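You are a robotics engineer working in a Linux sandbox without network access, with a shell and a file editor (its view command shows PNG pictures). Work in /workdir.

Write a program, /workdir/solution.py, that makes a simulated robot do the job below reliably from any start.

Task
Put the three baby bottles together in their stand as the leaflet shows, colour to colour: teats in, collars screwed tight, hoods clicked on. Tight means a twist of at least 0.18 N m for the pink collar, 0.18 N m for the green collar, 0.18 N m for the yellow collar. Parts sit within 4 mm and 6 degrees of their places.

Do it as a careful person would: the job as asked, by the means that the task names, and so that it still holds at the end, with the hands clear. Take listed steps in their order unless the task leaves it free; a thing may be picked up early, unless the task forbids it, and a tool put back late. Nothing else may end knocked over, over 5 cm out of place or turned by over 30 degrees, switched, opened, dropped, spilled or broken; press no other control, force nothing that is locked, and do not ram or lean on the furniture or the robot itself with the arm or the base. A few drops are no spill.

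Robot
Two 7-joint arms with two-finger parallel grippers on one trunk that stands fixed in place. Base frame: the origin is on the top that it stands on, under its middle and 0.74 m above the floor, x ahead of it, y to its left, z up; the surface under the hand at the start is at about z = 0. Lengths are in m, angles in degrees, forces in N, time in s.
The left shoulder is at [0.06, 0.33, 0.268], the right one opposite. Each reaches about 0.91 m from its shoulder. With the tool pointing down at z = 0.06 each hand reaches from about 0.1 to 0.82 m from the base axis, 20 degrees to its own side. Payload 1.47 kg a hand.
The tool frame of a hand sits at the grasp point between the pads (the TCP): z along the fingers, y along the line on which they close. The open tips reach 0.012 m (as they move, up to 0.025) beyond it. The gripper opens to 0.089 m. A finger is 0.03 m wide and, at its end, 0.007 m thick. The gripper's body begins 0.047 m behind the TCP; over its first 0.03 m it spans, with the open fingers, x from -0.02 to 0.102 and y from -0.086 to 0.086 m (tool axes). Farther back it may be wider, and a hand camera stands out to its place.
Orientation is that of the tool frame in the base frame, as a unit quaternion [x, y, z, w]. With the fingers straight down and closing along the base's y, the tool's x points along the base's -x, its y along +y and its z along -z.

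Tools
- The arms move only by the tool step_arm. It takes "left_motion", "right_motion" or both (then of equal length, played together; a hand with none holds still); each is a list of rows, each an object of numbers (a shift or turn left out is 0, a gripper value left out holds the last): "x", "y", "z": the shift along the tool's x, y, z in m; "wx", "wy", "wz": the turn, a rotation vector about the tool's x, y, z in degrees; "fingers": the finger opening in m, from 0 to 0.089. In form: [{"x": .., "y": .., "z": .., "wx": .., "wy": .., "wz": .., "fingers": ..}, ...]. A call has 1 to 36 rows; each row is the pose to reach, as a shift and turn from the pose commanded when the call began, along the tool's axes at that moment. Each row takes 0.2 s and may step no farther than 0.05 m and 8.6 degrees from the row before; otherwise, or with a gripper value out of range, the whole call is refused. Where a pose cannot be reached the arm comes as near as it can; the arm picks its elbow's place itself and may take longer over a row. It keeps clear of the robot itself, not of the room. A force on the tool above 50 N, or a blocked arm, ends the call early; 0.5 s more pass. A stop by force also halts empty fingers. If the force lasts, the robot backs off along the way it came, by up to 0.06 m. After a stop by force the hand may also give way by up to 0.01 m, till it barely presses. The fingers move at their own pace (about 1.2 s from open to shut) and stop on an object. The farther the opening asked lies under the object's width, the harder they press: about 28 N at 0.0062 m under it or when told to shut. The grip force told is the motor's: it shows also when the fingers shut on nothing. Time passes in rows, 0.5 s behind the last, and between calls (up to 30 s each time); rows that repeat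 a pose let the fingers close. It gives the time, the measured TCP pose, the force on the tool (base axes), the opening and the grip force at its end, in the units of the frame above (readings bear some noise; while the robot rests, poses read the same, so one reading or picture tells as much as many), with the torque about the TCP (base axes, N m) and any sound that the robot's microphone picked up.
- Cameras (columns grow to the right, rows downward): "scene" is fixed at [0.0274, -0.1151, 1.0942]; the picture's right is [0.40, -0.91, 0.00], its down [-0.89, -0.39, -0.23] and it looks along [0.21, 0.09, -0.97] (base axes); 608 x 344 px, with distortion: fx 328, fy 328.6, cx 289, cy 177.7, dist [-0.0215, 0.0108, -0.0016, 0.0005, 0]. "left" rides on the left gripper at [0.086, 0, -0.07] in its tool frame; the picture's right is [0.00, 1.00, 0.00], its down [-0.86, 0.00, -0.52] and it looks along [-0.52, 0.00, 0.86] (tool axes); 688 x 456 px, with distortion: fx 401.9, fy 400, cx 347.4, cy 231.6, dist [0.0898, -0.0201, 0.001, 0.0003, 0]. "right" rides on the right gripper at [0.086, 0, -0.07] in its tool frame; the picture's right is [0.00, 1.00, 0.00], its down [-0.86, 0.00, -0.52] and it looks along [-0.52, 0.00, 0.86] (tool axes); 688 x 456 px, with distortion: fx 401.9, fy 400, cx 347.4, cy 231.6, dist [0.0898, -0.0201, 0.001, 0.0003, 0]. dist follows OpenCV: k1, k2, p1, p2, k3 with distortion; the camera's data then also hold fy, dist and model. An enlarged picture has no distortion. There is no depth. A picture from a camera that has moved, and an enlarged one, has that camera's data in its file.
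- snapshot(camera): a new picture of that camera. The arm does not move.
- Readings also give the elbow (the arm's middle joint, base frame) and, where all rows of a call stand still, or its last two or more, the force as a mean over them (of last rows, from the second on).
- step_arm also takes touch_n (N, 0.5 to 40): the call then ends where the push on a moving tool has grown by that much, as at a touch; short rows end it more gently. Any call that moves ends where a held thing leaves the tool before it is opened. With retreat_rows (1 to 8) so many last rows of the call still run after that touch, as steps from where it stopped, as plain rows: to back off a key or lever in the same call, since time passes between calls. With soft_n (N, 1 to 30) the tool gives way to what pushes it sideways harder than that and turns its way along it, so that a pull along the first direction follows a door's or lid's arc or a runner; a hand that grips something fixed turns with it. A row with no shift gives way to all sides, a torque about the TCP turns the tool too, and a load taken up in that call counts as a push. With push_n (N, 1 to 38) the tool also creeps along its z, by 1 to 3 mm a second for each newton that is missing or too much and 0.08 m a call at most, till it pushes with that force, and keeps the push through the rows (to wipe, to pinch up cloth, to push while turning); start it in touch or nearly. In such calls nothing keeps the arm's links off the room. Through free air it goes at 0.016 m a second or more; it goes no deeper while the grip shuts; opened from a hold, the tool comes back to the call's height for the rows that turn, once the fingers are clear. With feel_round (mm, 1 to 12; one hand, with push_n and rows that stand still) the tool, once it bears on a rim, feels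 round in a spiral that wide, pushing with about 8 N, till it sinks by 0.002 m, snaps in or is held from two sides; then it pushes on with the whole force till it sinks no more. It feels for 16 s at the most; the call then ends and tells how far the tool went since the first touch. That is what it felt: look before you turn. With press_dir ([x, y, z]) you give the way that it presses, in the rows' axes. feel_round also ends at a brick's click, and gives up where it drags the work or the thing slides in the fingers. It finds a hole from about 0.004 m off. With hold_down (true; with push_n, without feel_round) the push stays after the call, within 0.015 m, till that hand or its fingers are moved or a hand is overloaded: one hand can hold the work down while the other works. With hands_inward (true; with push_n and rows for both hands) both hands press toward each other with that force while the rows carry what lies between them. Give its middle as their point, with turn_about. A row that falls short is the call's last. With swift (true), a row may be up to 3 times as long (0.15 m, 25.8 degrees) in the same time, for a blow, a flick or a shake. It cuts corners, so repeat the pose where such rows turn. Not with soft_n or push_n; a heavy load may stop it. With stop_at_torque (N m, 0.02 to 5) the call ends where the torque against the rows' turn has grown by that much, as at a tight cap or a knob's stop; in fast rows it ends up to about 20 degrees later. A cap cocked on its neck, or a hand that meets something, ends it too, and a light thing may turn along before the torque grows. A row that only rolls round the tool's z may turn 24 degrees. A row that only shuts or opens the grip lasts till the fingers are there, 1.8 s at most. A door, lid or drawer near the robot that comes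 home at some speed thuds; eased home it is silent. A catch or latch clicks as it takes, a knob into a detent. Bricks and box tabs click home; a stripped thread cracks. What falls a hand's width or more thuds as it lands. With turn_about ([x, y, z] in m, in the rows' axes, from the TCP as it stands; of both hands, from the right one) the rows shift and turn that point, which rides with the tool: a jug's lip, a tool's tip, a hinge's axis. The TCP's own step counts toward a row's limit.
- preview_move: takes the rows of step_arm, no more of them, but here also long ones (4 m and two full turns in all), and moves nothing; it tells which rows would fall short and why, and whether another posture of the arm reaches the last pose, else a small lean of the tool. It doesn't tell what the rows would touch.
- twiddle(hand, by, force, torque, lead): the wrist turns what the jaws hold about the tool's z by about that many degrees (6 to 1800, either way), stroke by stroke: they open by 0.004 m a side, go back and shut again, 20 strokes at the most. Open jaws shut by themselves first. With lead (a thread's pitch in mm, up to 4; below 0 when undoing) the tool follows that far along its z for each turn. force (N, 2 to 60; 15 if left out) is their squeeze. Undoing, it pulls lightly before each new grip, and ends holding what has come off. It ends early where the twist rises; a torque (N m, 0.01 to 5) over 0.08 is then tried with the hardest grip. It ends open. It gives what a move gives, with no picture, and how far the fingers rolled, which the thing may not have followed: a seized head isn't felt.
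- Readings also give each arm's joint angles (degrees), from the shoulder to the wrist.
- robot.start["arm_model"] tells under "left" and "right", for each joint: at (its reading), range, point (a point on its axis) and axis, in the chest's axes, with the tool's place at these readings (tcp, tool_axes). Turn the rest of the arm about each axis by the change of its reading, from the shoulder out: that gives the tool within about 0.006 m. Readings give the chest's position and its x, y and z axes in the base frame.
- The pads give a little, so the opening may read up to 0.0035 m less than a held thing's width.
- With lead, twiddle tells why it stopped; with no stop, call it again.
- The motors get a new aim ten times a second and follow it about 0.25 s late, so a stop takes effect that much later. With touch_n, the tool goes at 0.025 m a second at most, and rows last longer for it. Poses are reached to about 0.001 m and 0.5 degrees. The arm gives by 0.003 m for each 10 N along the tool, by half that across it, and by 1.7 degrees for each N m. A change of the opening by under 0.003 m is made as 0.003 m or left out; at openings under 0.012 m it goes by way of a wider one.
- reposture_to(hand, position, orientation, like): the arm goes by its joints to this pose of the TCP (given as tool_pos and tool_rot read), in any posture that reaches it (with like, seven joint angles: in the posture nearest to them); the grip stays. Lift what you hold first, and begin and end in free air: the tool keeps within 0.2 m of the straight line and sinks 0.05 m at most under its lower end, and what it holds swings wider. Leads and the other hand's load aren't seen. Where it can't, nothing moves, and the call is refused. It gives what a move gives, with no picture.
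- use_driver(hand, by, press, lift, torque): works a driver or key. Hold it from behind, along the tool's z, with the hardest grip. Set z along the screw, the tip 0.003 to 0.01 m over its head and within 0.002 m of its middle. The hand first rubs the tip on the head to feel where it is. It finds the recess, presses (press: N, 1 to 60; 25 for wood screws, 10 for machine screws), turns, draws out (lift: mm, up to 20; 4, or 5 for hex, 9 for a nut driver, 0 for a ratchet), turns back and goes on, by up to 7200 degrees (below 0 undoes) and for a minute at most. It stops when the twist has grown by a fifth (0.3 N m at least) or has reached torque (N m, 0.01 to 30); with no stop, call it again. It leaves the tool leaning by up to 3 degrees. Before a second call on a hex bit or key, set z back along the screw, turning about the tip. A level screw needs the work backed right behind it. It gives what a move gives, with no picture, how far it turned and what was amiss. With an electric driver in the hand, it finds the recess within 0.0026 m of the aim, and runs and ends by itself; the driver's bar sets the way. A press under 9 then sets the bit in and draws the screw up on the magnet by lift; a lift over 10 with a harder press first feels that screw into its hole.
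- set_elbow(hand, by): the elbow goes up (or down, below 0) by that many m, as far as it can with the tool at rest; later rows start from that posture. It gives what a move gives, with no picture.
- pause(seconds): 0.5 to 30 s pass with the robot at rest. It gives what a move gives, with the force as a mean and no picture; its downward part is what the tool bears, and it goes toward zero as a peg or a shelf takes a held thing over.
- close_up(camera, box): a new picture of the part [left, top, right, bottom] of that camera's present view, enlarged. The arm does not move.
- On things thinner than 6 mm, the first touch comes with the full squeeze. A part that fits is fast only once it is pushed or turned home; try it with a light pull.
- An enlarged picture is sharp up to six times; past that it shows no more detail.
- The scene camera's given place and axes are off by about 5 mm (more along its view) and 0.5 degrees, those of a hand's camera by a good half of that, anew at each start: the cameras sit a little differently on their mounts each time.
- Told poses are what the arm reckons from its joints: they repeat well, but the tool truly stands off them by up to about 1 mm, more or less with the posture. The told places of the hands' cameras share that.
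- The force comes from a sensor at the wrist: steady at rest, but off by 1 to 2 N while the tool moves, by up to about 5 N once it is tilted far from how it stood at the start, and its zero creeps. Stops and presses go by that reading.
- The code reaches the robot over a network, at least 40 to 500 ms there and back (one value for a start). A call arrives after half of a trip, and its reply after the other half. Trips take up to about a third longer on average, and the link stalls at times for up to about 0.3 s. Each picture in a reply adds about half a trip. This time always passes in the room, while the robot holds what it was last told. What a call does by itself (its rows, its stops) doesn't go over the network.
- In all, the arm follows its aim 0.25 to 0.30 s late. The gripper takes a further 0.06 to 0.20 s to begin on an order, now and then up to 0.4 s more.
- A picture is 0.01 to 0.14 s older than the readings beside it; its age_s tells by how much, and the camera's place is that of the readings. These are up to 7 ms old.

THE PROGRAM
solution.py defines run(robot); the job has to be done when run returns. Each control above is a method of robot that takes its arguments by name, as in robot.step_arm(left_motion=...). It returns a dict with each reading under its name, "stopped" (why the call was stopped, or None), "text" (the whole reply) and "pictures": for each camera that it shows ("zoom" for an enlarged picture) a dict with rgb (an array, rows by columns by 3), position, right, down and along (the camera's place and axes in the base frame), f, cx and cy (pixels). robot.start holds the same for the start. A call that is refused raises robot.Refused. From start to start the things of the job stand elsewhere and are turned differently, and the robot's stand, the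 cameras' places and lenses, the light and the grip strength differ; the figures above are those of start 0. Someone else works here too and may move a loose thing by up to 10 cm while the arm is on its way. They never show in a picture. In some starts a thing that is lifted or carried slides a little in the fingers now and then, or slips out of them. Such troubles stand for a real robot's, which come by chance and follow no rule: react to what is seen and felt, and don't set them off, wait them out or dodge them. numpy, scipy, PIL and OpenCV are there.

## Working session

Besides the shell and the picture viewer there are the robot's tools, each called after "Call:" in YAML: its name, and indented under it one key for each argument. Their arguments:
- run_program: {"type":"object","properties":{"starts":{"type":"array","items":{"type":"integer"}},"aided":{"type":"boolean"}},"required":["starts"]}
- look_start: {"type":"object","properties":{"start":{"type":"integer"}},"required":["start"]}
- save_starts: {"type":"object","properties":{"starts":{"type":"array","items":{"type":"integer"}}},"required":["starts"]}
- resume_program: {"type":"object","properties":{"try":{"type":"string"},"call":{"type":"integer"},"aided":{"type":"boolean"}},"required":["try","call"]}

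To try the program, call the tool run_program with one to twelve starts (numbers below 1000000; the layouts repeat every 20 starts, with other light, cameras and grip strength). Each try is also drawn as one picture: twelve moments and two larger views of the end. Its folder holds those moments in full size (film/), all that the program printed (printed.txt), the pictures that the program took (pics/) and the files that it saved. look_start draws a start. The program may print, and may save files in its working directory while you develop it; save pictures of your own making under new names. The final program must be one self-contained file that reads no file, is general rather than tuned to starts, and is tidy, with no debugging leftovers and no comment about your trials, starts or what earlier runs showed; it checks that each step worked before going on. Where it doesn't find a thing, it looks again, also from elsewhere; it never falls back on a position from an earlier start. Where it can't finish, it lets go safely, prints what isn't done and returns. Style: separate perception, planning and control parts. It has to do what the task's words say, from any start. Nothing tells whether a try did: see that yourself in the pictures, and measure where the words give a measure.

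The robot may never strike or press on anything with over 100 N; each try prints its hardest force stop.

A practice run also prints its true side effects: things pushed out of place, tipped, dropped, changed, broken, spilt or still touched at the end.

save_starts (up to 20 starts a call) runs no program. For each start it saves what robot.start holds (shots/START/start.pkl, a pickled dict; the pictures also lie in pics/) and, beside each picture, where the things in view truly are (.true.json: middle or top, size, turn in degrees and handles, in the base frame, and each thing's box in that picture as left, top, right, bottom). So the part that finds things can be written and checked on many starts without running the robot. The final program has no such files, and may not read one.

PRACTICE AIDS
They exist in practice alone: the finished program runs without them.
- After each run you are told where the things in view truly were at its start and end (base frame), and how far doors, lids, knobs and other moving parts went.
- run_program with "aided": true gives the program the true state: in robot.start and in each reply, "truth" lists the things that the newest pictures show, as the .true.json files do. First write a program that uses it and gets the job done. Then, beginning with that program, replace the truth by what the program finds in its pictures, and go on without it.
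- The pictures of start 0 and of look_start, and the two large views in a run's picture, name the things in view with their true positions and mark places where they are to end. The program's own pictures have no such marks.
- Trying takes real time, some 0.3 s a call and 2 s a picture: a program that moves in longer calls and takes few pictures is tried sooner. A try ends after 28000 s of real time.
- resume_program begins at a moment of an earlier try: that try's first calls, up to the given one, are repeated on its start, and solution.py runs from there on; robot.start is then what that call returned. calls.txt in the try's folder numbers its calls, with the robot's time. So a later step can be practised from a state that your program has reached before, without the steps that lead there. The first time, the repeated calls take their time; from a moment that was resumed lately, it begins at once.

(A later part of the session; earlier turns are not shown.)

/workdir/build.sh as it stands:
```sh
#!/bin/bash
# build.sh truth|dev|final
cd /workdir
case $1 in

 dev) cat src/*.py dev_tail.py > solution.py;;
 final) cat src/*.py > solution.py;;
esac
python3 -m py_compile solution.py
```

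View /workdir/runs/042_start217/film.png

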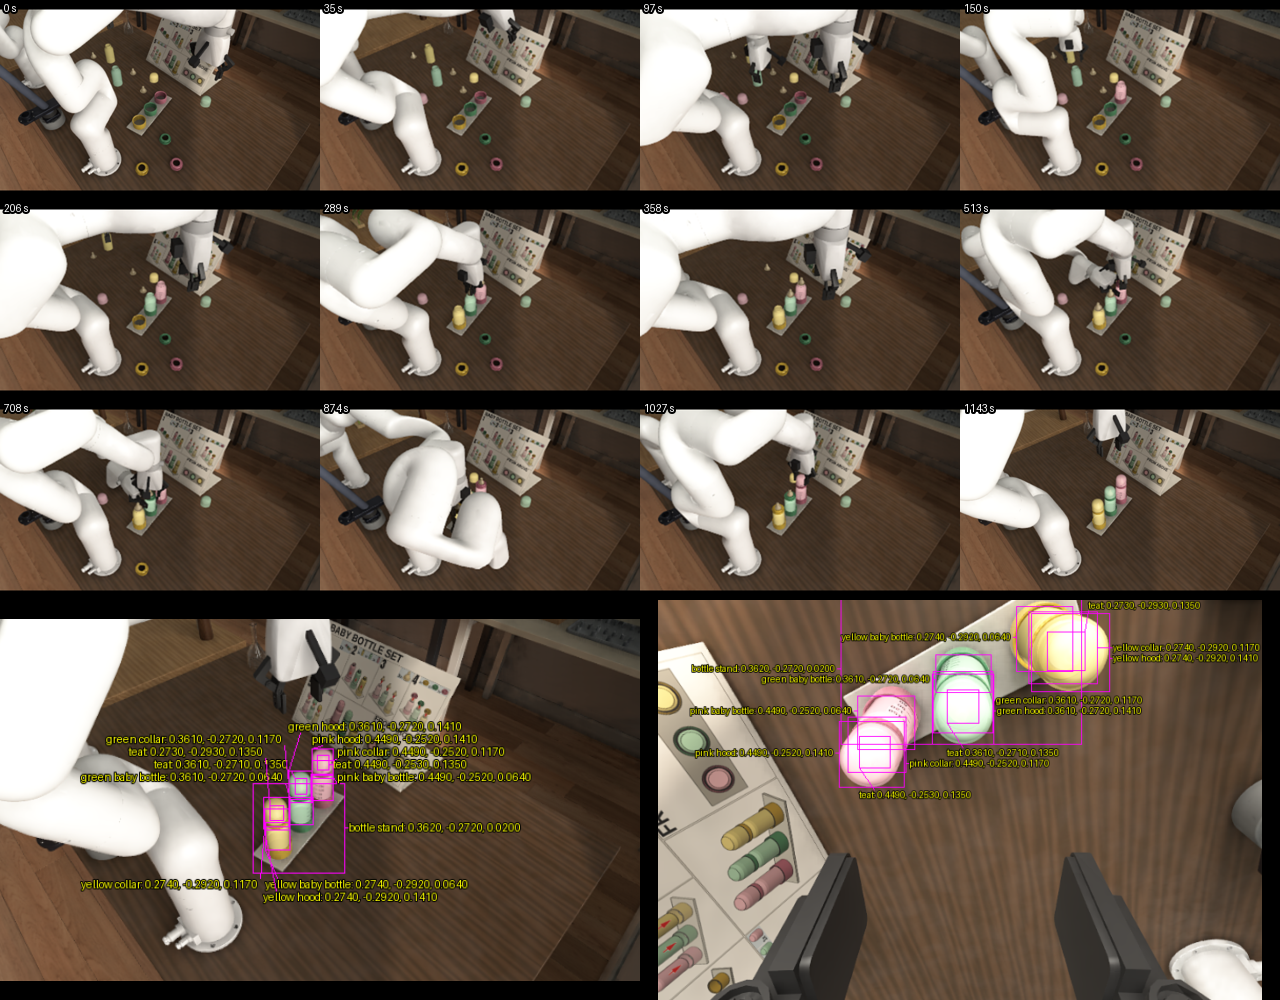

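Call:
run_program:
  starts: [1000,1002,1004,1006,1010,1011,1012,1013,7316,5519,90417,31415]

```text
start 1000: the program ran to its end; ended at 1101 s after 574 calls; force stops 0; side effects: none; picture: runs/043_start1000/film.png
truly, at the start (base frame, m): bottle stand middle [0.382, -0.042, 0.02], turned -91.0 degrees; pink baby bottle middle [0.235, 0.206, 0.056], turned -88.0 degrees; teat middle [0.531, 0.361, 0.019], turned 77.0 degrees; green baby bottle middle [0.379, 0.311, 0.056], turned -175.0 degrees; teat middle [0.442, 0.194, 0.019], turned -152.0 degrees; yellow baby bottle middle [0.556, 0.029, 0.056], turned 120.0 degrees; teat middle [0.332, 0.149, 0.019], turned 33.0 degrees; pink collar middle [0.285, -0.427, 0.009], turned -132.0 degrees; pink hood middle [0.53, -0.126, 0.023], turned 146.0 degrees; green collar middle [0.201, -0.281, 0.009], turned -172.0 degrees; green hood middle [0.216, -0.186, 0.023], turned -163.0 degrees; yellow collar middle [0.248, 0.047, 0.009], turned 124.0 degrees; yellow hood middle [0.318, -0.275, 0.023], turned 10.0 degrees; leaflet middle [0.711, -0.004, 0.133], turned -89.0 degrees
truly, at the end (base frame, m): bottle stand middle [0.382, -0.042, 0.02], turned -91.0 degrees; pink baby bottle middle [0.383, 0.048, 0.064], turned -138.0 degrees; teat middle [0.382, -0.131, 0.135], turned 28.0 degrees; green baby bottle middle [0.382, -0.042, 0.064], turned 136.0 degrees; teat middle [0.381, -0.042, 0.135], turned 180.0 degrees; yellow baby bottle middle [0.382, -0.132, 0.064], turned 130.0 degrees; teat middle [0.382, 0.049, 0.135], turned 13.0 degrees; pink collar middle [0.383, 0.048, 0.117], turned 80.0 degrees; pink hood middle [0.383, 0.048, 0.141], turned 176.0 degrees; green collar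 middle [0.382, -0.042, 0.117], turned -26.0 degrees; green hood middle [0.382, -0.042, 0.141], turned -143.0 degrees; yellow collar middle [0.382, -0.132, 0.117], turned -114.0 degrees; yellow hood middle [0.382, -0.132, 0.141], turned 20.0 degrees; leaflet middle [0.711, -0.004, 0.133], turned -89.0 degrees
Trouble: the left wrist has come out flipped over.
The pink collar is tight: 0.40 N m after 579 degrees.
The green collar is tight: 0.45 N m after 575 degrees.
The yellow collar is tight: 0.42 N m after 580 degrees.
All three bottles are put together.

start 1002: the program ran to its end; ended at 962 s after 583 calls; force stops 0; side effects: none; picture: runs/043_start1002/film.png
truly, at the start (base frame, m): bottle stand middle [0.37, 0.158, 0.02], turned -27.0 degrees; pink baby bottle middle [0.214, 0.519, 0.056], turned -149.0 degrees; teat middle [0.396, 0.304, 0.019], turned 144.0 degrees; green baby bottle middle [0.367, 0.41, 0.056], turned 144.0 degrees; teat middle [0.312, 0.326, 0.019], turned -89.0 degrees; pink collar middle [0.119, 0.037, 0.009], turned -151.0 degrees; pink hood middle [0.303, -0.138, 0.023], turned 138.0 degrees; green collar middle [0.312, -0.31, 0.009], turned 168.0 degrees; green hood middle [0.169, 0.24, 0.023], turned 123.0 degrees; yellow collar middle [0.096, -0.053, 0.009], turned 58.0 degrees; yellow hood middle [0.299, -0.046, 0.023], turned -15.0 degrees; leaflet middle [0.635, 0.161, 0.133], turned -92.0 degrees; bud vase middle [0.66, 0.69, 0.075], turned -90.0 degrees
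truly, at the end (base frame, m): bottle stand middle [0.371, 0.158, 0.02], turned -27.0 degrees; pink baby bottle middle [0.29, 0.199, 0.064], turned 130.0 degrees; teat middle [0.37, 0.158, 0.135], turned 121.0 degrees; green baby bottle middle [0.371, 0.158, 0.064], turned 102.0 degrees; teat middle [0.29, 0.199, 0.135], turned -91.0 degrees; yellow baby bottle middle [0.451, 0.118, 0.064], turned -138.0 degrees; teat middle [0.451, 0.118, 0.135], turned 15.0 degrees; pink collar middle [0.29, 0.199, 0.117], turned 16.0 degrees; pink hood middle [0.29, 0.199, 0.141], turned 171.0 degrees; green collar middle [0.371, 0.158, 0.117], turned 0.0 degrees; green hood middle [0.371, 0.158, 0.141], turned 154.0 degrees; yellow collar middle [0.451, 0.118, 0.117], turned 180.0 degrees; yellow hood middle [0.451, 0.118, 0.141], turned 15.0 degrees; leaflet middle [0.635, 0.161, 0.133], turned -92.0 degrees
The pink collar is tight: 0.58 N m after 575 degrees.
The green collar is tight: 0.33 N m after 570 degrees.
The yellow collar is tight: 0.42 N m after 622 degrees.
All three bottles are put together.

start 1004: the program ran to its end; ended at 873 s after 517 calls; force stops 0; side effects: none; picture: runs/043_start1004/film.png
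truly, at the start (base frame, m): bottle stand middle [0.403, 0.089, 0.02], turned -80.0 degrees; pink baby bottle middle [0.225, 0.089, 0.056], turned 152.0 degrees; teat middle [0.207, 0.347, 0.019], turned 127.0 degrees; green baby bottle middle [0.557, 0.168, 0.056], turned -142.0 degrees; teat middle [0.275, 0.268, 0.019], turned -83.0 degrees; yellow baby bottle middle [0.384, 0.411, 0.056], turned 109.0 degrees; teat middle [0.371, 0.296, 0.019], turned 74.0 degrees; pink collar middle [0.485, -0.297, 0.009], turned -87.0 degrees; pink hood middle [0.396, -0.128, 0.023], turned -27.0 degrees; green collar middle [0.299, -0.214, 0.009], turned 108.0 degrees; green hood middle [0.521, 0.075, 0.023], turned -83.0 degrees; yellow collar middle [0.505, -0.132, 0.009], turned -12.0 degrees; yellow hood middle [0.281, -0.061, 0.023], turned -96.0 degrees; leaflet middle [0.732, 0.078, 0.133], turned -93.0 degrees
truly, at the end (base frame, m): bottle stand middle [0.403, 0.089, 0.02], turned -80.0 degrees; pink baby bottle middle [0.387, 0.179, 0.064], turned -176.0 degrees; teat middle [0.419, 0.001, 0.135], turned 68.0 degrees; green baby bottle middle [0.403, 0.09, 0.064], turned -158.0 degrees; teat middle [0.403, 0.09, 0.135], turned -103.0 degrees; yellow baby bottle middle [0.419, 0.001, 0.064], turned 54.0 degrees; teat middle [0.387, 0.178, 0.135], turned 75.0 degrees; pink collar middle [0.387, 0.179, 0.117], turned 103.0 degrees; pink hood middle [0.387, 0.179, 0.141], turned -7.0 degrees; green collar middle [0.403, 0.09, 0.117], turned -73.0 degrees; green hood middle [0.403, 0.09, 0.141], turned -93.0 degrees; yellow collar middle [0.419, 0.001, 0.117], turned 164.0 degrees; yellow hood middle [0.419, 0.001, 0.141], turned -86.0 degrees; leaflet middle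 [0.732, 0.078, 0.133], turned -93.0 degrees
The pink collar is tight: 0.39 N m after 597 degrees.
The green collar is tight: 0.45 N m after 571 degrees.
The yellow collar is tight: 0.37 N m after 575 degrees.
All three bottles are put together.

start 1006: the program ran to its end; ended at 1109 s after 665 calls; force stops 0; side effects: none; picture: runs/043_start1006/film.png
truly, at the start (base frame, m): bottle stand middle [0.37, 0.0, 0.02], turned -90.0 degrees; pink baby bottle middle [0.477, 0.176, 0.056], turned 50.0 degrees; teat middle [0.226, 0.387, 0.019], turned 34.0 degrees; green baby bottle middle [0.146, 0.154, 0.056], turned -26.0 degrees; teat middle [0.303, 0.47, 0.019], turned -9.0 degrees; yellow baby bottle middle [0.376, 0.241, 0.056], turned 174.0 degrees; teat middle [0.29, 0.229, 0.019], turned -40.0 degrees; pink collar middle [0.169, -0.029, 0.009], turned 90.0 degrees; pink hood middle [0.269, -0.06, 0.023], turned 166.0 degrees; green collar middle [0.279, -0.241, 0.009], turned 89.0 degrees; green hood middle [0.468, -0.019, 0.023], turned -23.0 degrees; yellow collar middle [0.247, 0.102, 0.009], turned 122.0 degrees; yellow hood middle [0.204, -0.428, 0.023], turned -165.0 degrees; leaflet middle [0.646, -0.07, 0.133], turned -90.0 degrees
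truly, at the end (base frame, m): bottle stand middle [0.37, 0.0, 0.02], turned -90.0 degrees; pink baby bottle middle [0.37, 0.091, 0.064], turned 29.0 degrees; teat middle [0.37, 0.0, 0.135], turned -38.0 degrees; green baby bottle middle [0.37, 0.0, 0.064], turned 52.0 degrees; teat middle [0.371, -0.09, 0.135], turned -80.0 degrees; yellow baby bottle middle [0.371, -0.09, 0.064], turned 145.0 degrees; teat middle [0.371, 0.091, 0.135], turned -59.0 degrees; pink collar middle [0.37, 0.091, 0.117], turned -101.0 degrees; pink hood middle [0.37, 0.091, 0.141], turned -74.0 degrees; green collar middle [0.37, 0.0, 0.117], turned 167.0 degrees; green hood middle [0.37, 0.0, 0.141], turned -41.0 degrees; yellow collar middle [0.371, -0.09, 0.117], turned -91.0 degrees; yellow hood middle [0.371, -0.09, 0.141], turned -84.0 degrees; leaflet middle [0.646, -0.07, 0.133], turned -90.0 degrees
Trouble: the teat slipped out of the fingers.
Trouble: the pink collar slipped out of the fingers.
The pink collar is tight: 0.42 N m after 573 degrees.
The green collar is tight: 0.34 N m after 664 degrees.
The yellow collar is tight: 0.52 N m after 575 degrees.
All three bottles are put together.

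start 1010: the program ran to its end; ended at 1123 s after 626 calls; force stops 0; side effects: none; picture: runs/043_start1010/film.png
truly, at the start (base frame, m): bottle stand middle [0.459, 0.079, 0.02], turned -174.0 degrees; pink baby bottle middle [0.297, 0.193, 0.056], turned -97.0 degrees; teat middle [0.321, 0.387, 0.019], turned -64.0 degrees; green baby bottle middle [0.177, 0.259, 0.056], turned -37.0 degrees; teat middle [0.515, 0.444, 0.019], turned -162.0 degrees; yellow baby bottle middle [0.249, 0.114, 0.056], turned -162.0 degrees; teat middle [0.353, 0.293, 0.019], turned -85.0 degrees; pink collar middle [0.278, -0.143, 0.009], turned -72.0 degrees; pink hood middle [0.182, -0.009, 0.023], turned -174.0 degrees; green collar middle [0.555, -0.064, 0.009], turned 108.0 degrees; green hood middle [0.408, -0.085, 0.023], turned 142.0 degrees; yellow collar middle [0.447, -0.23, 0.009], turned 22.0 degrees; yellow hood middle [0.324, -0.229, 0.023], turned -44.0 degrees; leaflet middle [0.753, 0.154, 0.133], turned -90.0 degrees
truly, at the end (base frame, m): bottle stand middle [0.46, 0.079, 0.02], turned -174.0 degrees; pink baby bottle middle [0.549, 0.088, 0.064], turned -137.0 degrees; teat middle [0.459, 0.079, 0.135], turned -105.0 degrees; green baby bottle middle [0.459, 0.079, 0.064], turned -136.0 degrees; teat middle [0.37, 0.071, 0.135], turned 149.0 degrees; yellow baby bottle middle [0.37, 0.071, 0.064], turned -153.0 degrees; teat middle [0.549, 0.088, 0.135], turned -107.0 degrees; pink collar middle [0.549, 0.088, 0.117], turned 62.0 degrees; pink hood middle [0.549, 0.088, 0.141], turned -141.0 degrees; green collar middle [0.459, 0.079, 0.117], turned -97.0 degrees; green hood middle [0.459, 0.079, 0.141], turned 156.0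 degrees; yellow collar middle [0.37, 0.071, 0.117], turned -153.0 degrees; yellow hood middle [0.37, 0.071, 0.141], turned -15.0 degrees; leaflet middle [0.753, 0.154, 0.133], turned -90.0 degrees
Trouble: the teat slipped out of the fingers.
Trouble: the pink collar slipped out of the fingers.
The pink collar is tight: 0.48 N m after 577 degrees.
The green collar is tight: 0.55 N m after 577 degrees.
Trouble: the left wrist has come out flipped over.
Trouble: the right wrist has come out flipped over.
The yellow collar is tight: 0.44 N m after 576 degrees.
All three bottles are put together.

start 1011: the program ran to its end; ended at 1031 s after 557 calls; force stops 0; side effects: none; picture: runs/043_start1011/film.png
truly, at the start (base frame, m): bottle stand middle [0.478, -0.144, 0.02], turned -180.0 degrees; pink baby bottle middle [0.442, 0.052, 0.056], turned 80.0 degrees; teat middle [0.551, 0.082, 0.019], turned 33.0 degrees; green baby bottle middle [0.335, 0.366, 0.056], turned 120.0 degrees; teat middle [0.25, -0.229, 0.019], turned 47.0 degrees; yellow baby bottle middle [0.222, -0.089, 0.056], turned -98.0 degrees; teat middle [0.33, 0.126, 0.019], turned 112.0 degrees; pink collar middle [0.393, -0.318, 0.009], turned 89.0 degrees; pink hood middle [0.406, -0.046, 0.023], turned -151.0 degrees; green collar middle [0.473, -0.377, 0.009], turned -3.0 degrees; green hood middle [0.302, -0.451, 0.023], turned 23.0 degrees; yellow collar middle [0.15, 0.026, 0.009], turned 87.0 degrees; yellow hood middle [0.518, -0.264, 0.023], turned -174.0 degrees; leaflet middle [0.742, -0.052, 0.133], turned -89.0 degrees
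truly, at the end (base frame, m): bottle stand middle [0.478, -0.144, 0.02], turned -180.0 degrees; pink baby bottle middle [0.567, -0.144, 0.064], turned 50.0 degrees; teat middle [0.567, -0.144, 0.135], turned 11.0 degrees; green baby bottle middle [0.477, -0.144, 0.064], turned 70.0 degrees; teat middle [0.477, -0.144, 0.135], turned 68.0 degrees; yellow baby bottle middle [0.387, -0.144, 0.064], turned -128.0 degrees; teat middle [0.388, -0.144, 0.135], turned 80.0 degrees; pink collar middle [0.567, -0.144, 0.117], turned -100.0 degrees; pink hood middle [0.567, -0.144, 0.141], turned 149.0 degrees; green collar middle [0.477, -0.144, 0.117], turned 172.0 degrees; green hood middle [0.477, -0.144, 0.141], turned 73.0 degrees; yellow collar middle [0.387, -0.144, 0.117], turned -150.0 degrees; yellow hood middle [0.387, -0.144, 0.141], turned -133.0 degrees; leaflet middle [0.742, -0.052, 0.133], turned -89.0 degrees
The pink collar is tight: 0.34 N m after 571 degrees.
The green collar is tight: 0.41 N m after 577 degrees.
The yellow collar is tight: 0.34 N m after 578 degrees.
All three bottles are put together.

start 1012: the program ran to its end; ended at 1032 s after 565 calls; force stops 0; side effects: none; picture: runs/043_start1012/film.png
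truly, at the start (base frame, m): bottle stand middle [0.409, 0.18, 0.02], turned 8.0 degrees; pink baby bottle middle [0.565, 0.296, 0.056], turned 100.0 degrees; teat middle [0.336, 0.307, 0.019], turned 100.0 degrees; teat middle [0.418, 0.297, 0.019], turned -42.0 degrees; yellow baby bottle middle [0.322, 0.555, 0.056], turned 173.0 degrees; teat middle [0.336, 0.384, 0.019], turned 100.0 degrees; pink collar middle [0.138, 0.159, 0.009], turned -33.0 degrees; pink hood middle [0.296, 0.035, 0.023], turned 109.0 degrees; green collar middle [0.16, -0.032, 0.009], turned 63.0 degrees; green hood middle [0.495, -0.159, 0.023], turned -143.0 degrees; yellow collar middle [0.273, -0.163, 0.009], turned -109.0 degrees; yellow hood middle [0.424, 0.039, 0.023], turned 151.0 degrees; leaflet middle [0.67, -0.017, 0.133], turned -92.0 degrees
truly, at the end (base frame, m): bottle stand middle [0.411, 0.179, 0.02], turned 9.0 degrees; pink baby bottle middle [0.322, 0.166, 0.064], turned 69.0 degrees; teat middle [0.322, 0.166, 0.135], turned 136.0 degrees; green baby bottle middle [0.411, 0.18, 0.064], turned -71.0 degrees; teat middle [0.41, 0.18, 0.135], turned -82.0 degrees; yellow baby bottle middle [0.499, 0.193, 0.064], turned 113.0 degrees; teat middle [0.499, 0.194, 0.135], turned 69.0 degrees; pink collar middle [0.322, 0.166, 0.117], turned -122.0 degrees; pink hood middle [0.322, 0.166, 0.141], turned 129.0 degrees; green collar middle [0.411, 0.18, 0.117], turned -94.0 degrees; green hood middle [0.411, 0.18, 0.141], turned -112.0 degrees; yellow collar middle [0.499, 0.193, 0.117], turned 86.0 degrees; yellow hood middle [0.499, 0.193, 0.141], turned 170.0 degrees; leaflet middle [0.67, -0.017, 0.133], turned -92.0 degrees
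The pink collar is tight: 0.47 N m after 576 degrees.
The green collar is tight: 0.37 N m after 568 degrees.
The yellow collar is tight: 0.34 N m after 577 degrees.
All three bottles are put together.

start 1013: the program ran to its end; ended at 880 s after 532 calls; force stops 0; side effects: none; picture: runs/043_start1013/film.png
truly, at the start (base frame, m): bottle stand middle [0.474, -0.312, 0.02], turned 85.0 degrees; pink baby bottle middle [0.329, 0.044, 0.056], turned -107.0 degrees; teat middle [0.297, 0.514, 0.019], turned 159.0 degrees; green baby bottle middle [0.358, 0.239, 0.056], turned -113.0 degrees; teat middle [0.454, -0.086, 0.019], turned 123.0 degrees; yellow baby bottle middle [0.22, 0.123, 0.056], turned -142.0 degrees; teat middle [0.43, 0.041, 0.019], turned 35.0 degrees; pink hood middle [0.386, -0.034, 0.023], turned -178.0 degrees; green collar middle [0.18, -0.5, 0.009], turned -130.0 degrees; green hood middle [0.51, 0.037, 0.023], turned -68.0 degrees; yellow hood middle [0.205, -0.282, 0.023], turned -49.0 degrees; leaflet middle [0.692, 0.007, 0.133], turned -87.0 degrees
truly, at the end (base frame, m): bottle stand middle [0.475, -0.311, 0.02], turned 84.0 degrees; pink baby bottle middle [0.467, -0.401, 0.064], turned -167.0 degrees; teat middle [0.483, -0.222, 0.135], turned 119.0 degrees; green baby bottle middle [0.475, -0.312, 0.064], turned -135.0 degrees; teat middle [0.467, -0.401, 0.135], turned 112.0 degrees; yellow baby bottle middle [0.483, -0.221, 0.064], turned -168.0 degrees; teat middle [0.476, -0.312, 0.135], turned 14.0 degrees; pink collar middle [0.467, -0.401, 0.117], turned 3.0 degrees; pink hood middle [0.467, -0.401, 0.141], turned 131.0 degrees; green collar middle [0.475, -0.312, 0.117],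 turned 49.0 degrees; green hood middle [0.475, -0.312, 0.141], turned -71.0 degrees; yellow collar middle [0.483, -0.221, 0.117], turned 156.0 degrees; yellow hood middle [0.483, -0.221, 0.141], turned -28.0 degrees
The pink collar is tight: 0.33 N m after 580 degrees.
The green collar is tight: 0.55 N m after 590 degrees.
The yellow collar is tight: 0.40 N m after 593 degrees.
All three bottles are put together.

start 7316: the program ran to its end; ended at 1116 s after 622 calls; force stops 0; side effects: none; picture: runs/043_start7316/film.png
truly, at the start (base frame, m): bottle stand middle [0.368, -0.018, 0.02], turned 83.0 degrees; pink baby bottle middle [0.141, -0.017, 0.056], turned -104.0 degrees; teat middle [0.076, 0.115, 0.019], turned 156.0 degrees; green baby bottle middle [0.275, 0.185, 0.056], turned -89.0 degrees; teat middle [0.211, 0.39, 0.019], turned -73.0 degrees; yellow baby bottle middle [0.372, 0.183, 0.056], turned 21.0 degrees; teat middle [0.342, 0.324, 0.019], turned -72.0 degrees; pink collar middle [0.238, -0.025, 0.009], turned -27.0 degrees; pink hood middle [0.069, -0.187, 0.023], turned 54.0 degrees; green collar middle [0.246, -0.368, 0.009], turned -85.0 degrees; green hood middle [0.276, -0.271, 0.023], turned 82.0 degrees; yellow collar middle [0.212, -0.198, 0.009], turned -9.0 degrees; yellow hood middle [0.248, -0.107, 0.023], turned -89.0 degrees; leaflet middle [0.588, -0.003, 0.133], turned -85.0 degrees
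truly, at the end (base frame, m): bottle stand middle [0.368, -0.018, 0.02], turned 84.0 degrees; pink baby bottle middle [0.358, -0.109, 0.064], turned -94.0 degrees; teat middle [0.358, -0.109, 0.135], turned 125.0 degrees; green baby bottle middle [0.368, -0.018, 0.064], turned -90.0 degrees; teat middle [0.379, 0.07, 0.135], turned -137.0 degrees; yellow baby bottle middle [0.378, 0.071, 0.064], turned -9.0 degrees; teat middle [0.368, -0.019, 0.135], turned -123.0 degrees; pink collar middle [0.358, -0.109, 0.117], turned 20.0 degrees; pink hood middle [0.358, -0.109, 0.141], turned 4.0 degrees; green collar middle [0.368, -0.018, 0.117], turned 113.0 degrees; green hood middle [0.368, -0.018, 0.141], turned 104.0 degrees; yellow collar middle [0.378, 0.071, 0.117], turned 167.0 degrees; yellow hood middle [0.378, 0.071, 0.141], turned -88.0 degrees; leaflet middle [0.588, -0.003, 0.133], turned -85.0 degrees
The pink collar is tight: 0.61 N m after 584 degrees.
The green collar is tight: 0.44 N m after 573 degrees.
Trouble: the left wrist has come out flipped over.
The yellow collar is tight: 0.34 N m after 582 degrees.
All three bottles are put together.

start 5519: the program ran to its end; ended at 1111 s after 720 calls; force stops 0; side effects: none; picture: runs/043_start5519/film.png
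truly, at the start (base frame, m): bottle stand middle [0.219, -0.01, 0.02], turned -160.0 degrees; pink baby bottle middle [0.519, -0.013, 0.056], turned -176.0 degrees; teat middle [0.402, 0.296, 0.019], turned -29.0 degrees; green baby bottle middle [0.472, 0.181, 0.056], turned 58.0 degrees; teat middle [0.396, -0.177, 0.019], turned -99.0 degrees; yellow baby bottle middle [0.367, 0.171, 0.056], turned -170.0 degrees; teat middle [0.082, 0.203, 0.019], turned 119.0 degrees; pink collar middle [0.253, -0.278, 0.009], turned -158.0 degrees; pink hood middle [0.357, -0.392, 0.023], turned -141.0 degrees; green collar middle [0.5, -0.109, 0.009], turned 116.0 degrees; green hood middle [0.105, -0.184, 0.023], turned 165.0 degrees; yellow collar middle [0.275, -0.403, 0.009], turned 88.0 degrees; yellow hood middle [0.483, -0.256, 0.023], turned -32.0 degrees; leaflet middle [0.699, 0.06, 0.133], turned -91.0 degrees; bud vase middle [0.71, 0.54, 0.075], turned -90.0 degrees
truly, at the end (base frame, m): bottle stand middle [0.219, -0.01, 0.02], turned -160.0 degrees; pink baby bottle middle [0.304, 0.02, 0.064], turned 172.0 degrees; teat middle [0.135, -0.04, 0.135], turned -10.0 degrees; green baby bottle middle [0.22, -0.01, 0.064], turned 68.0 degrees; teat middle [0.304, 0.021, 0.135], turned -61.0 degrees; yellow baby bottle middle [0.135, -0.04, 0.064], turned 154.0 degrees; teat middle [0.22, -0.01, 0.135], turned 128.0 degrees; pink collar middle [0.304, 0.02, 0.117], turned 31.0 degrees; pink hood middle [0.304, 0.02, 0.141], turned -72.0 degrees; green collar middle [0.22, -0.01, 0.117], turned -80.0 degrees; green hood middle [0.22, -0.01, 0.141], turned -175.0 degrees; yellow collar middle [0.135, -0.04, 0.117], turned -69.0 degrees; yellow hood middle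 [0.135, -0.04, 0.141], turned 25.0 degrees
Trouble: the pink collar slipped out of the fingers.
The pink collar is tight: 0.40 N m after 579 degrees.
The green collar is tight: 0.43 N m after 600 degrees.
The yellow collar is tight: 0.42 N m after 578 degrees.
All three bottles are put together.

start 90417: the program ran to its end; ended at 1127 s after 564 calls; force stops 0; side effects: none; picture: runs/043_start90417/film.png
truly, at the start (base frame, m): bottle stand middle [0.362, -0.271, 0.02], turned -167.0 degrees; pink baby bottle middle [0.147, -0.053, 0.056], turned 25.0 degrees; teat middle [0.486, 0.007, 0.019], turned 99.0 degrees; green baby bottle middle [0.372, 0.001, 0.056], turned 64.0 degrees; teat middle [0.431, -0.142, 0.019], turned -64.0 degrees; yellow baby bottle middle [0.464, 0.196, 0.056], turned -152.0 degrees; teat middle [0.408, 0.303, 0.019], turned 168.0 degrees; pink collar middle [0.253, -0.535, 0.009], turned -68.0 degrees; pink hood middle [0.239, -0.05, 0.023], turned -111.0 degrees; green collar middle [0.304, -0.425, 0.009], turned 114.0 degrees; green hood middle [0.596, -0.42, 0.023], turned -73.0 degrees; yellow hood middle [0.534, -0.115, 0.023], turned 157.0 degrees; leaflet middle [0.718, -0.16, 0.133], turned -91.0 degrees
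truly, at the end (base frame, m): bottle stand middle [0.362, -0.271, 0.02], turned -167.0 degrees; pink baby bottle middle [0.45, -0.251, 0.064], turned -65.0 degrees; teat middle [0.363, -0.272, 0.135], turned 70.0 degrees; green baby bottle middle [0.363, -0.271, 0.064], turned 24.0 degrees; teat middle [0.449, -0.25, 0.135], turned -114.0 degrees; yellow baby bottle middle [0.274, -0.293, 0.064], turned -163.0 degrees; teat middle [0.274, -0.292, 0.135], turned 97.0 degrees; pink collar middle [0.45, -0.251, 0.117], turned 135.0 degrees; pink hood middle [0.45, -0.251, 0.141], turned -162.0 degrees; green collar middle [0.363, -0.271, 0.117], turned -86.0 degrees; green hood middle [0.363, -0.271, 0.141], turned -133.0 degrees; yellow collar middle [0.274, -0.293, 0.117], turned 50.0 degrees; yellow hood middle [0.274, -0.293, 0.141], turned 147.0 degrees
The pink collar is tight: 0.34 N m after 578 degrees.
The green collar is tight: 0.39 N m after 591 degrees.
The yellow collar is tight: 0.36 N m after 578 degrees.
All three bottles are put together.

start 31415: the program ran to its end; ended at 1066 s after 547 calls; force stops 0; side effects: none; picture: runs/043_start31415/film.png
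truly, at the start (base frame, m): bottle stand middle [0.37, 0.1, 0.02], turned -90.0 degrees; pink baby bottle middle [0.234, 0.434, 0.056], turned 123.0 degrees; teat middle [0.46, 0.222, 0.019], turned -24.0 degrees; green baby bottle middle [0.254, 0.158, 0.056], turned 57.0 degrees; teat middle [0.187, 0.054, 0.019], turned -98.0 degrees; yellow baby bottle middle [0.474, 0.138, 0.056], turned -150.0 degrees; teat middle [0.491, 0.368, 0.019], turned 23.0 degrees; pink collar middle [0.214, -0.301, 0.009], turned -100.0 degrees; pink hood middle [0.488, 0.01, 0.023], turned -14.0 degrees; green collar middle [0.262, 0.017, 0.009], turned 10.0 degrees; green hood middle [0.249, -0.11, 0.023], turned 163.0 degrees; yellow collar middle [0.151, 0.189, 0.009], turned 82.0 degrees; yellow hood middle [0.381, -0.121, 0.023], turned -157.0 degrees; leaflet middle [0.656, 0.076, 0.133], turned -84.0 degrees
truly, at the end (base frame, m): bottle stand middle [0.371, 0.1, 0.02], turned -90.0 degrees; teat middle [0.372, 0.19, 0.135], turned -59.0 degrees; green baby bottle middle [0.371, 0.1, 0.064], turned 45.0 degrees; teat middle [0.372, 0.1, 0.135], turned -61.0 degrees; yellow baby bottle middle [0.37, 0.01, 0.064], turned -179.0 degrees; teat middle [0.371, 0.01, 0.135], turned -37.0 degrees; pink collar middle [0.371, 0.19, 0.117], turned 43.0 degrees; pink hood middle [0.371, 0.19, 0.141], turned 5.0 degrees; green collar middle [0.371, 0.1, 0.117], turned 167.0 degrees; green hood middle [0.371, 0.1, 0.141], turned 164.0 degrees; yellow collar middle [0.37, 0.01, 0.117], turned -34.0 degrees; yellow hood middle [0.37, 0.01, 0.141], turned -147.0 degrees; leaflet middle [0.656, 0.076, 0.133], turned -84.0 degrees
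The pink collar is tight: 0.33 N m after 571 degrees.
The green collar is tight: 0.45 N m after 574 degrees.
The yellow collar is tight: 0.42 N m after 584 degrees.
All three bottles are put together.
```

```bash
cd /workdir; cat dev_tail.py; cat t_tr.py; cat runs/043_start1000/printed.txt
```

```text
import pickle as _pickle, os as _os, time as _time, traceback as _tb
DEV={'truth':[],'n':0}
class _Spy:
    def __init__(s,robot):
        s.r=robot; s.start={**{k:v for k,v in _pickle.load(open('/workdir/shots/0/start.pkl','rb')).items() if k=='arm_model'},**robot.start}; s.Refused=robot.Refused; s.log=open('trace.txt','w'); s.last=robot.start; s.pics=[]; s.n=0; s.seen={}
    def __getattr__(s,name):
        def f(**k):
            import inspect
            who='/'.join([x.function for x in inspect.stack(0)[1:7] if x.function not in('call','play','run','f','_run','<module>')][::-1])
            try: r=getattr(s.r,name)(**k)
            except s.Refused as e:
                print('REFUSED',name,who,e,{a:b for a,b in k.items() if 'motion' not in a},file=s.log,flush=True); raise
            s.n+=1
            if 'left_tool_pos' in r: s.last=r
            if r.get('pictures'):
                DEV['truth']=r.get('truth',[])
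                for cam,p in r['pictures'].items():
                    s.pics.append(dict(n=s.n,who=who,cam=cam,data={a:b for a,b in p.items() if a!='rgb'},truth=r.get('truth'),reading={a:b for a,b in s.last.items() if a.startswith(('left_','right_'))}))
                _pickle.dump(s.pics,open('pics.pkl','wb'))
            h=k.get('hand') or ('left' if 'left_motion' in k else 'right' if 'right_motion' in k else k.get('camera')) or s.h
            s.h=h
            if name!='snapshot' and h in('left','right'):
                R=Rotation.from_quat(r[h+'_tool_rot']).as_matrix()
                x=' dq %.0f'%np.abs(np.array(k['like'])-r[h+'_joint angles']).max() if 'like' in k else ''
                print(s.n,who,h[0],r[h+'_tool_pos'],'y%.0f'%wrap(yaw_of(R)),'F',r.get(h+'_mean force',r[h+'_contact_force']),'T',r[h+'_ft_torque'][2],'o',r[h+'_opening'],r[h+'_finger_force'],x,(r['stopped'] or '')[:110].replace('the force on the tool changed by as much as was asked; the commanded pose now lies','touch'),r.get('heard',''),[a for a in r if 'reach' in a] or '',file=s.log)
            else: print(s.n,who,name,file=s.log)
            for t in r.get('truth',[]):
                key=t['name']
                if key=='teat': continue
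                old=s.seen.get(key)
                if old and (np.linalg.norm(np.array(old['centre'])-t['centre'])>.004 and t['foot_top_z'][0]<.003 or t['tilt']>8>old['tilt']):
                    print('   MOVED',key,old['centre'],t['centre'],t['yaw'],t['tilt'],file=s.log)
                s.seen[key]=t
            s.log.flush()
            return r
        return f
_travel=Job.travel
def _tr(self,arm,goal,*a,**k):
    q0=arm.joints
    try: _travel(self,arm,goal,*a,**k)
    finally:
        K=self.planner.arms[arm.side]; el=lambda q:(K.links(q)[0,3]@np.r_[K.elbow,1])[:3]
        print('   TRAVEL',q0.round(),'goal',goal.round(),'got',arm.joints.round(),'elbow off %.3f'%np.linalg.norm(el(goal)-el(arm.joints)),file=DEV['spy'].log)
Job.travel=_tr
def _spy_eyes():
    def tr(kind,colour,foot):
        c=[t for t in DEV['truth'] if t['name'].split()[-1]==kind and (kind=='teat' or t['name'].split()[0]==colour)]
        if not c: return ''
        t=min(c, key=lambda t:flat_distance(t['centre'],foot)); return ' err %s z %.4f/%.3f tilt %s'%((1000*(foot[:2]-t['centre'][:2])).round(1),foot[2],t['foot_top_z'][0],t['tilt'])
    def wrap_(name):
        f=getattr(Eyes,name)
        def g(self,view,x,*a):
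            old=x.foot.copy() if hasattr(x,'foot') else None
            r=f(self,view,x,*a)
            if name=='locate_top':
                p=(self.world.stacks[x] or [self.world.cups[x]])[-1]; m=''
            elif name=='locate': p=x; m='moved %.1f'%(1000*flat_distance(old,x.foot))
            else: p=x.moved(view.tool); m='slid %s ax %s'%((1000*(x.foot-old)).round(1),x.axis.round(3))
            print('   EYE',name,p,r,m,'score %.2f'%DEV['score'],tr(p.kind,p.colour,at_height(p.middle,p.lowest)),file=DEV['spy'].log)
            return r
        setattr(Eyes,name,g)
    for n in('locate','locate_held','locate_top'): wrap_(n)
    global follow
    f0=follow
    def follow(*a,**k):
        r=f0(*a,**k); DEV['score']=r[1]; return r
    fp=Eyes.find_parts; cd=Eyes.candidates
    def c(self,*a):
        r=cd(self,*a); self.dbg+=r; return r
    Eyes.candidates=c
    def g(self,views,fallen):
        self.dbg=[]; n=len(self.world.loose); fp(self,views,fallen)
        if fallen: print('   CANDS',[('%.2f'%s,p.kind,p.middle[:2].round(3).tolist(),round(p.tilt)) for s,p in sorted(self.dbg,key=lambda h:-h[0])[:8]],file=DEV['spy'].log)
        print('   FOUND',[(str(p),p.foot.round(3).tolist(),p.axis.round(2).tolist()) for p in self.world.loose[n:]],'unseen',[(k,self.world.unseen(k)) for k in ORDER if self.world.unseen(k)],file=DEV['spy'].log)
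    Eyes.find_parts=g
_spy_eyes()
_mi=Mishap.__init__
def _m(self,*a): _mi(self,*a); print('   MISHAP',a,file=DEV['spy'].log,flush=True)
Mishap.__init__=_m
np.set_printoptions(linewidth=200,suppress=True)
_run=run
def run(robot):
    spy=_Spy(robot); spy.h='left'; DEV['spy']=spy
    _pickle.dump({k:v for k,v in robot.start.items() if k!='pictures'},open('start.pkl','wb'))
    _run(spy)
import sys,re,os,glob,numpy as np,collections
for d in sorted(sum([glob.glob(f'runs/{a}*') for a in sys.argv[1:]],[]),key=lambda x:int(x.split('start')[1])):
    L=open(d+'/trace.txt').read().split('\n'); S=collections.defaultdict(list); out=[]
    for i,l in enumerate(L):
        m=re.match(r'\s+EYE (\w+) (.*?) (True|False|None|[\d.e-]+) .*score ([\d.]+)',l)
        if m:
            S[m[1],m[2].split()[-1]].append(float(m[4]))
            if m[1]=='locate_held' and abs(np.array(l.split('slid [')[1].split(']')[0].split(),float)[[0,2]]).max()>.7 or m[1]=='locate_top' and (m[3]=='None' or float(m[3])>.0025) or m[1]=='locate' and (m[3]=='False' or float(l.split('moved ')[1].split()[0])>3.5): out.append(f'{i}:'+l[6:150])
        if 'INJECT' in l or 'FOUND' in l and i>200 or 'MISHAP' in l or 'MOVED' in l or 'REFUSED' in l or 'thud' in l or 'crack' in l: out.append(f'{i}:'+l[:200])
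    hops=sum('insert/shift' in l for l in L)//2; sw=sum('reposture' in l for l in L)
    print(d,'hops',hops,'swivel',sw,'min',' '.join(f'{k[0][7:8]}{k[1][:2]}{min(v):.2f}' for k,v in sorted(S.items())))
    for o in out: print('     ',o)
Trouble: the left wrist has come out flipped over.
The pink collar is tight: 0.40 N m after 579 degrees.
The green collar is tight: 0.45 N m after 575 degrees.
The yellow collar is tight: 0.42 N m after 580 degrees.
All three bottles are put together.
```

View /workdir/runs/043_start31415/film.png

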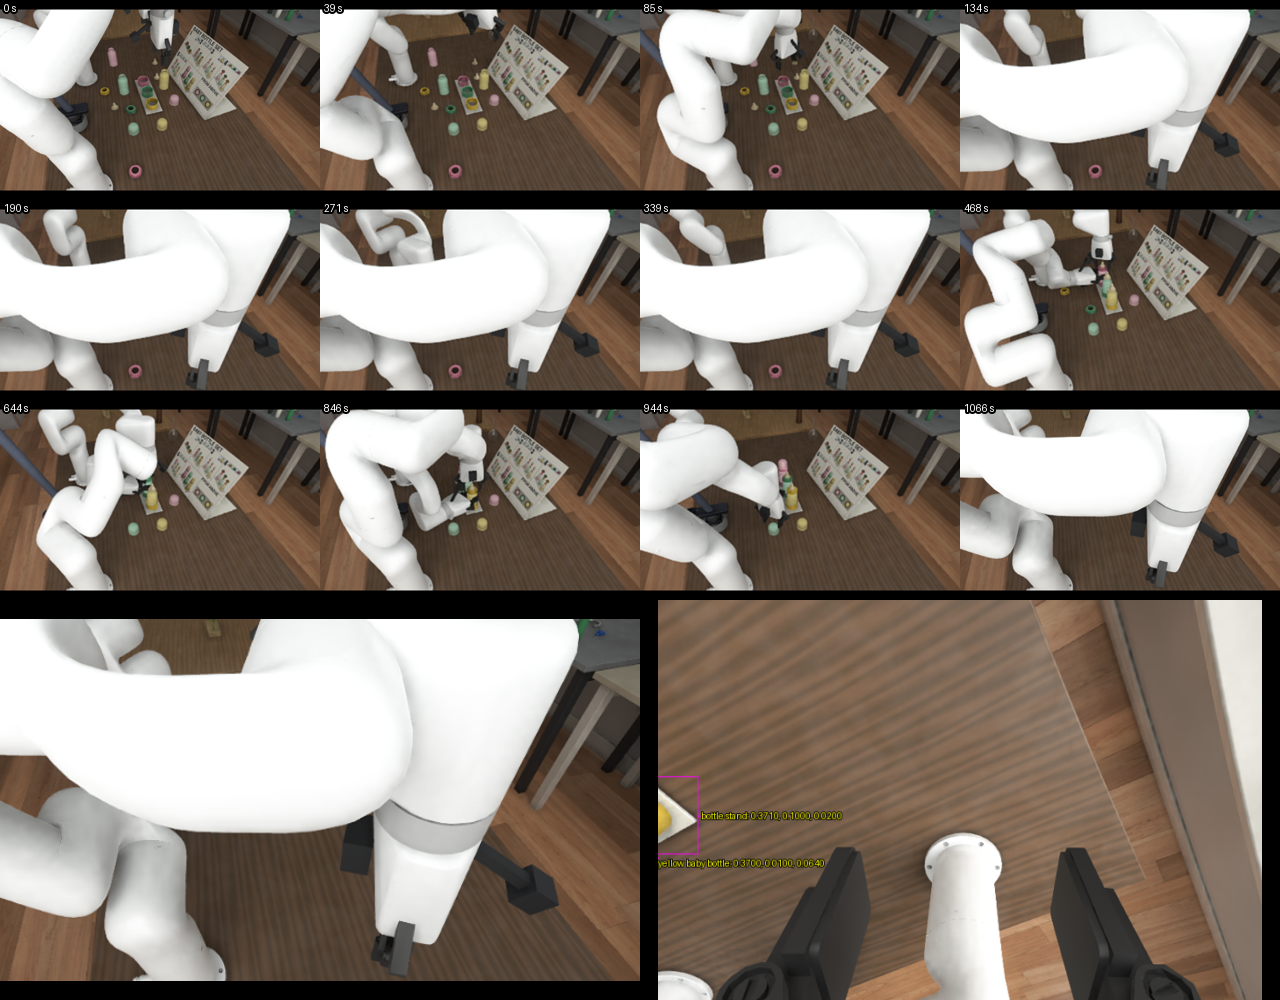

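```bash
cd /workdir; ls runs/043_start31415/pics | tail -8; python3 - <<'EOF'
import glob,cv2,numpy as np
rows=[]
for d in sorted(glob.glob('runs/04[23]_start*')):
    fs=sorted([f for f in glob.glob(d+'/pics/*.png')],key=lambda f:int(f.split('/')[-1].split('_')[0]))
    im=cv2.resize(cv2.imread(fs[-2]),(344,228)); cv2.putText(im,d.split('start')[1],(5,20),0,.7,(0,255,255),2); rows.append(im)
cv2.imwrite('tmp/ends.png',np.vstack([np.hstack(rows[i:i+4]) for i in range(0,24,4)]))
EOF
```

```text
591_right.json
591_right.png
596_left.json
596_left.png
598_left.json
598_left.png
600_left.json
600_left.png
```

View /workdir/tmp/ends.png

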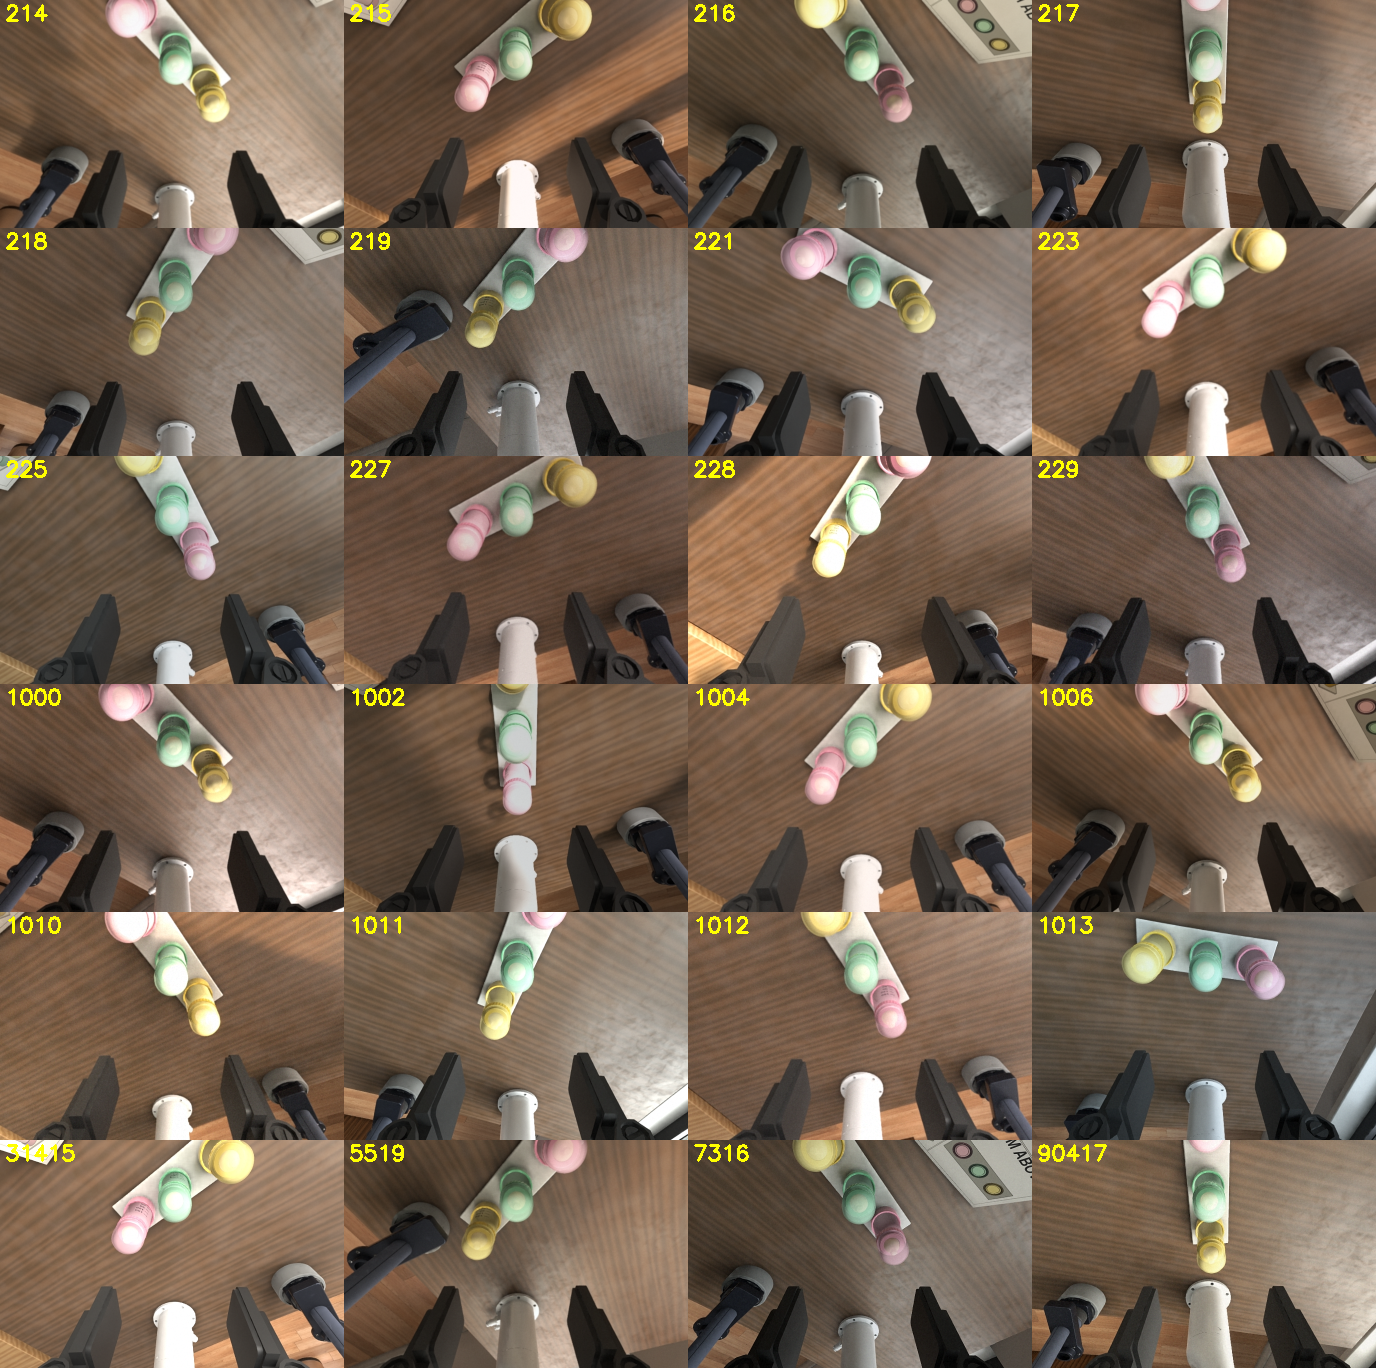

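```bash
cd /workdir; ./build.sh dev
```

```text
(no output)
```

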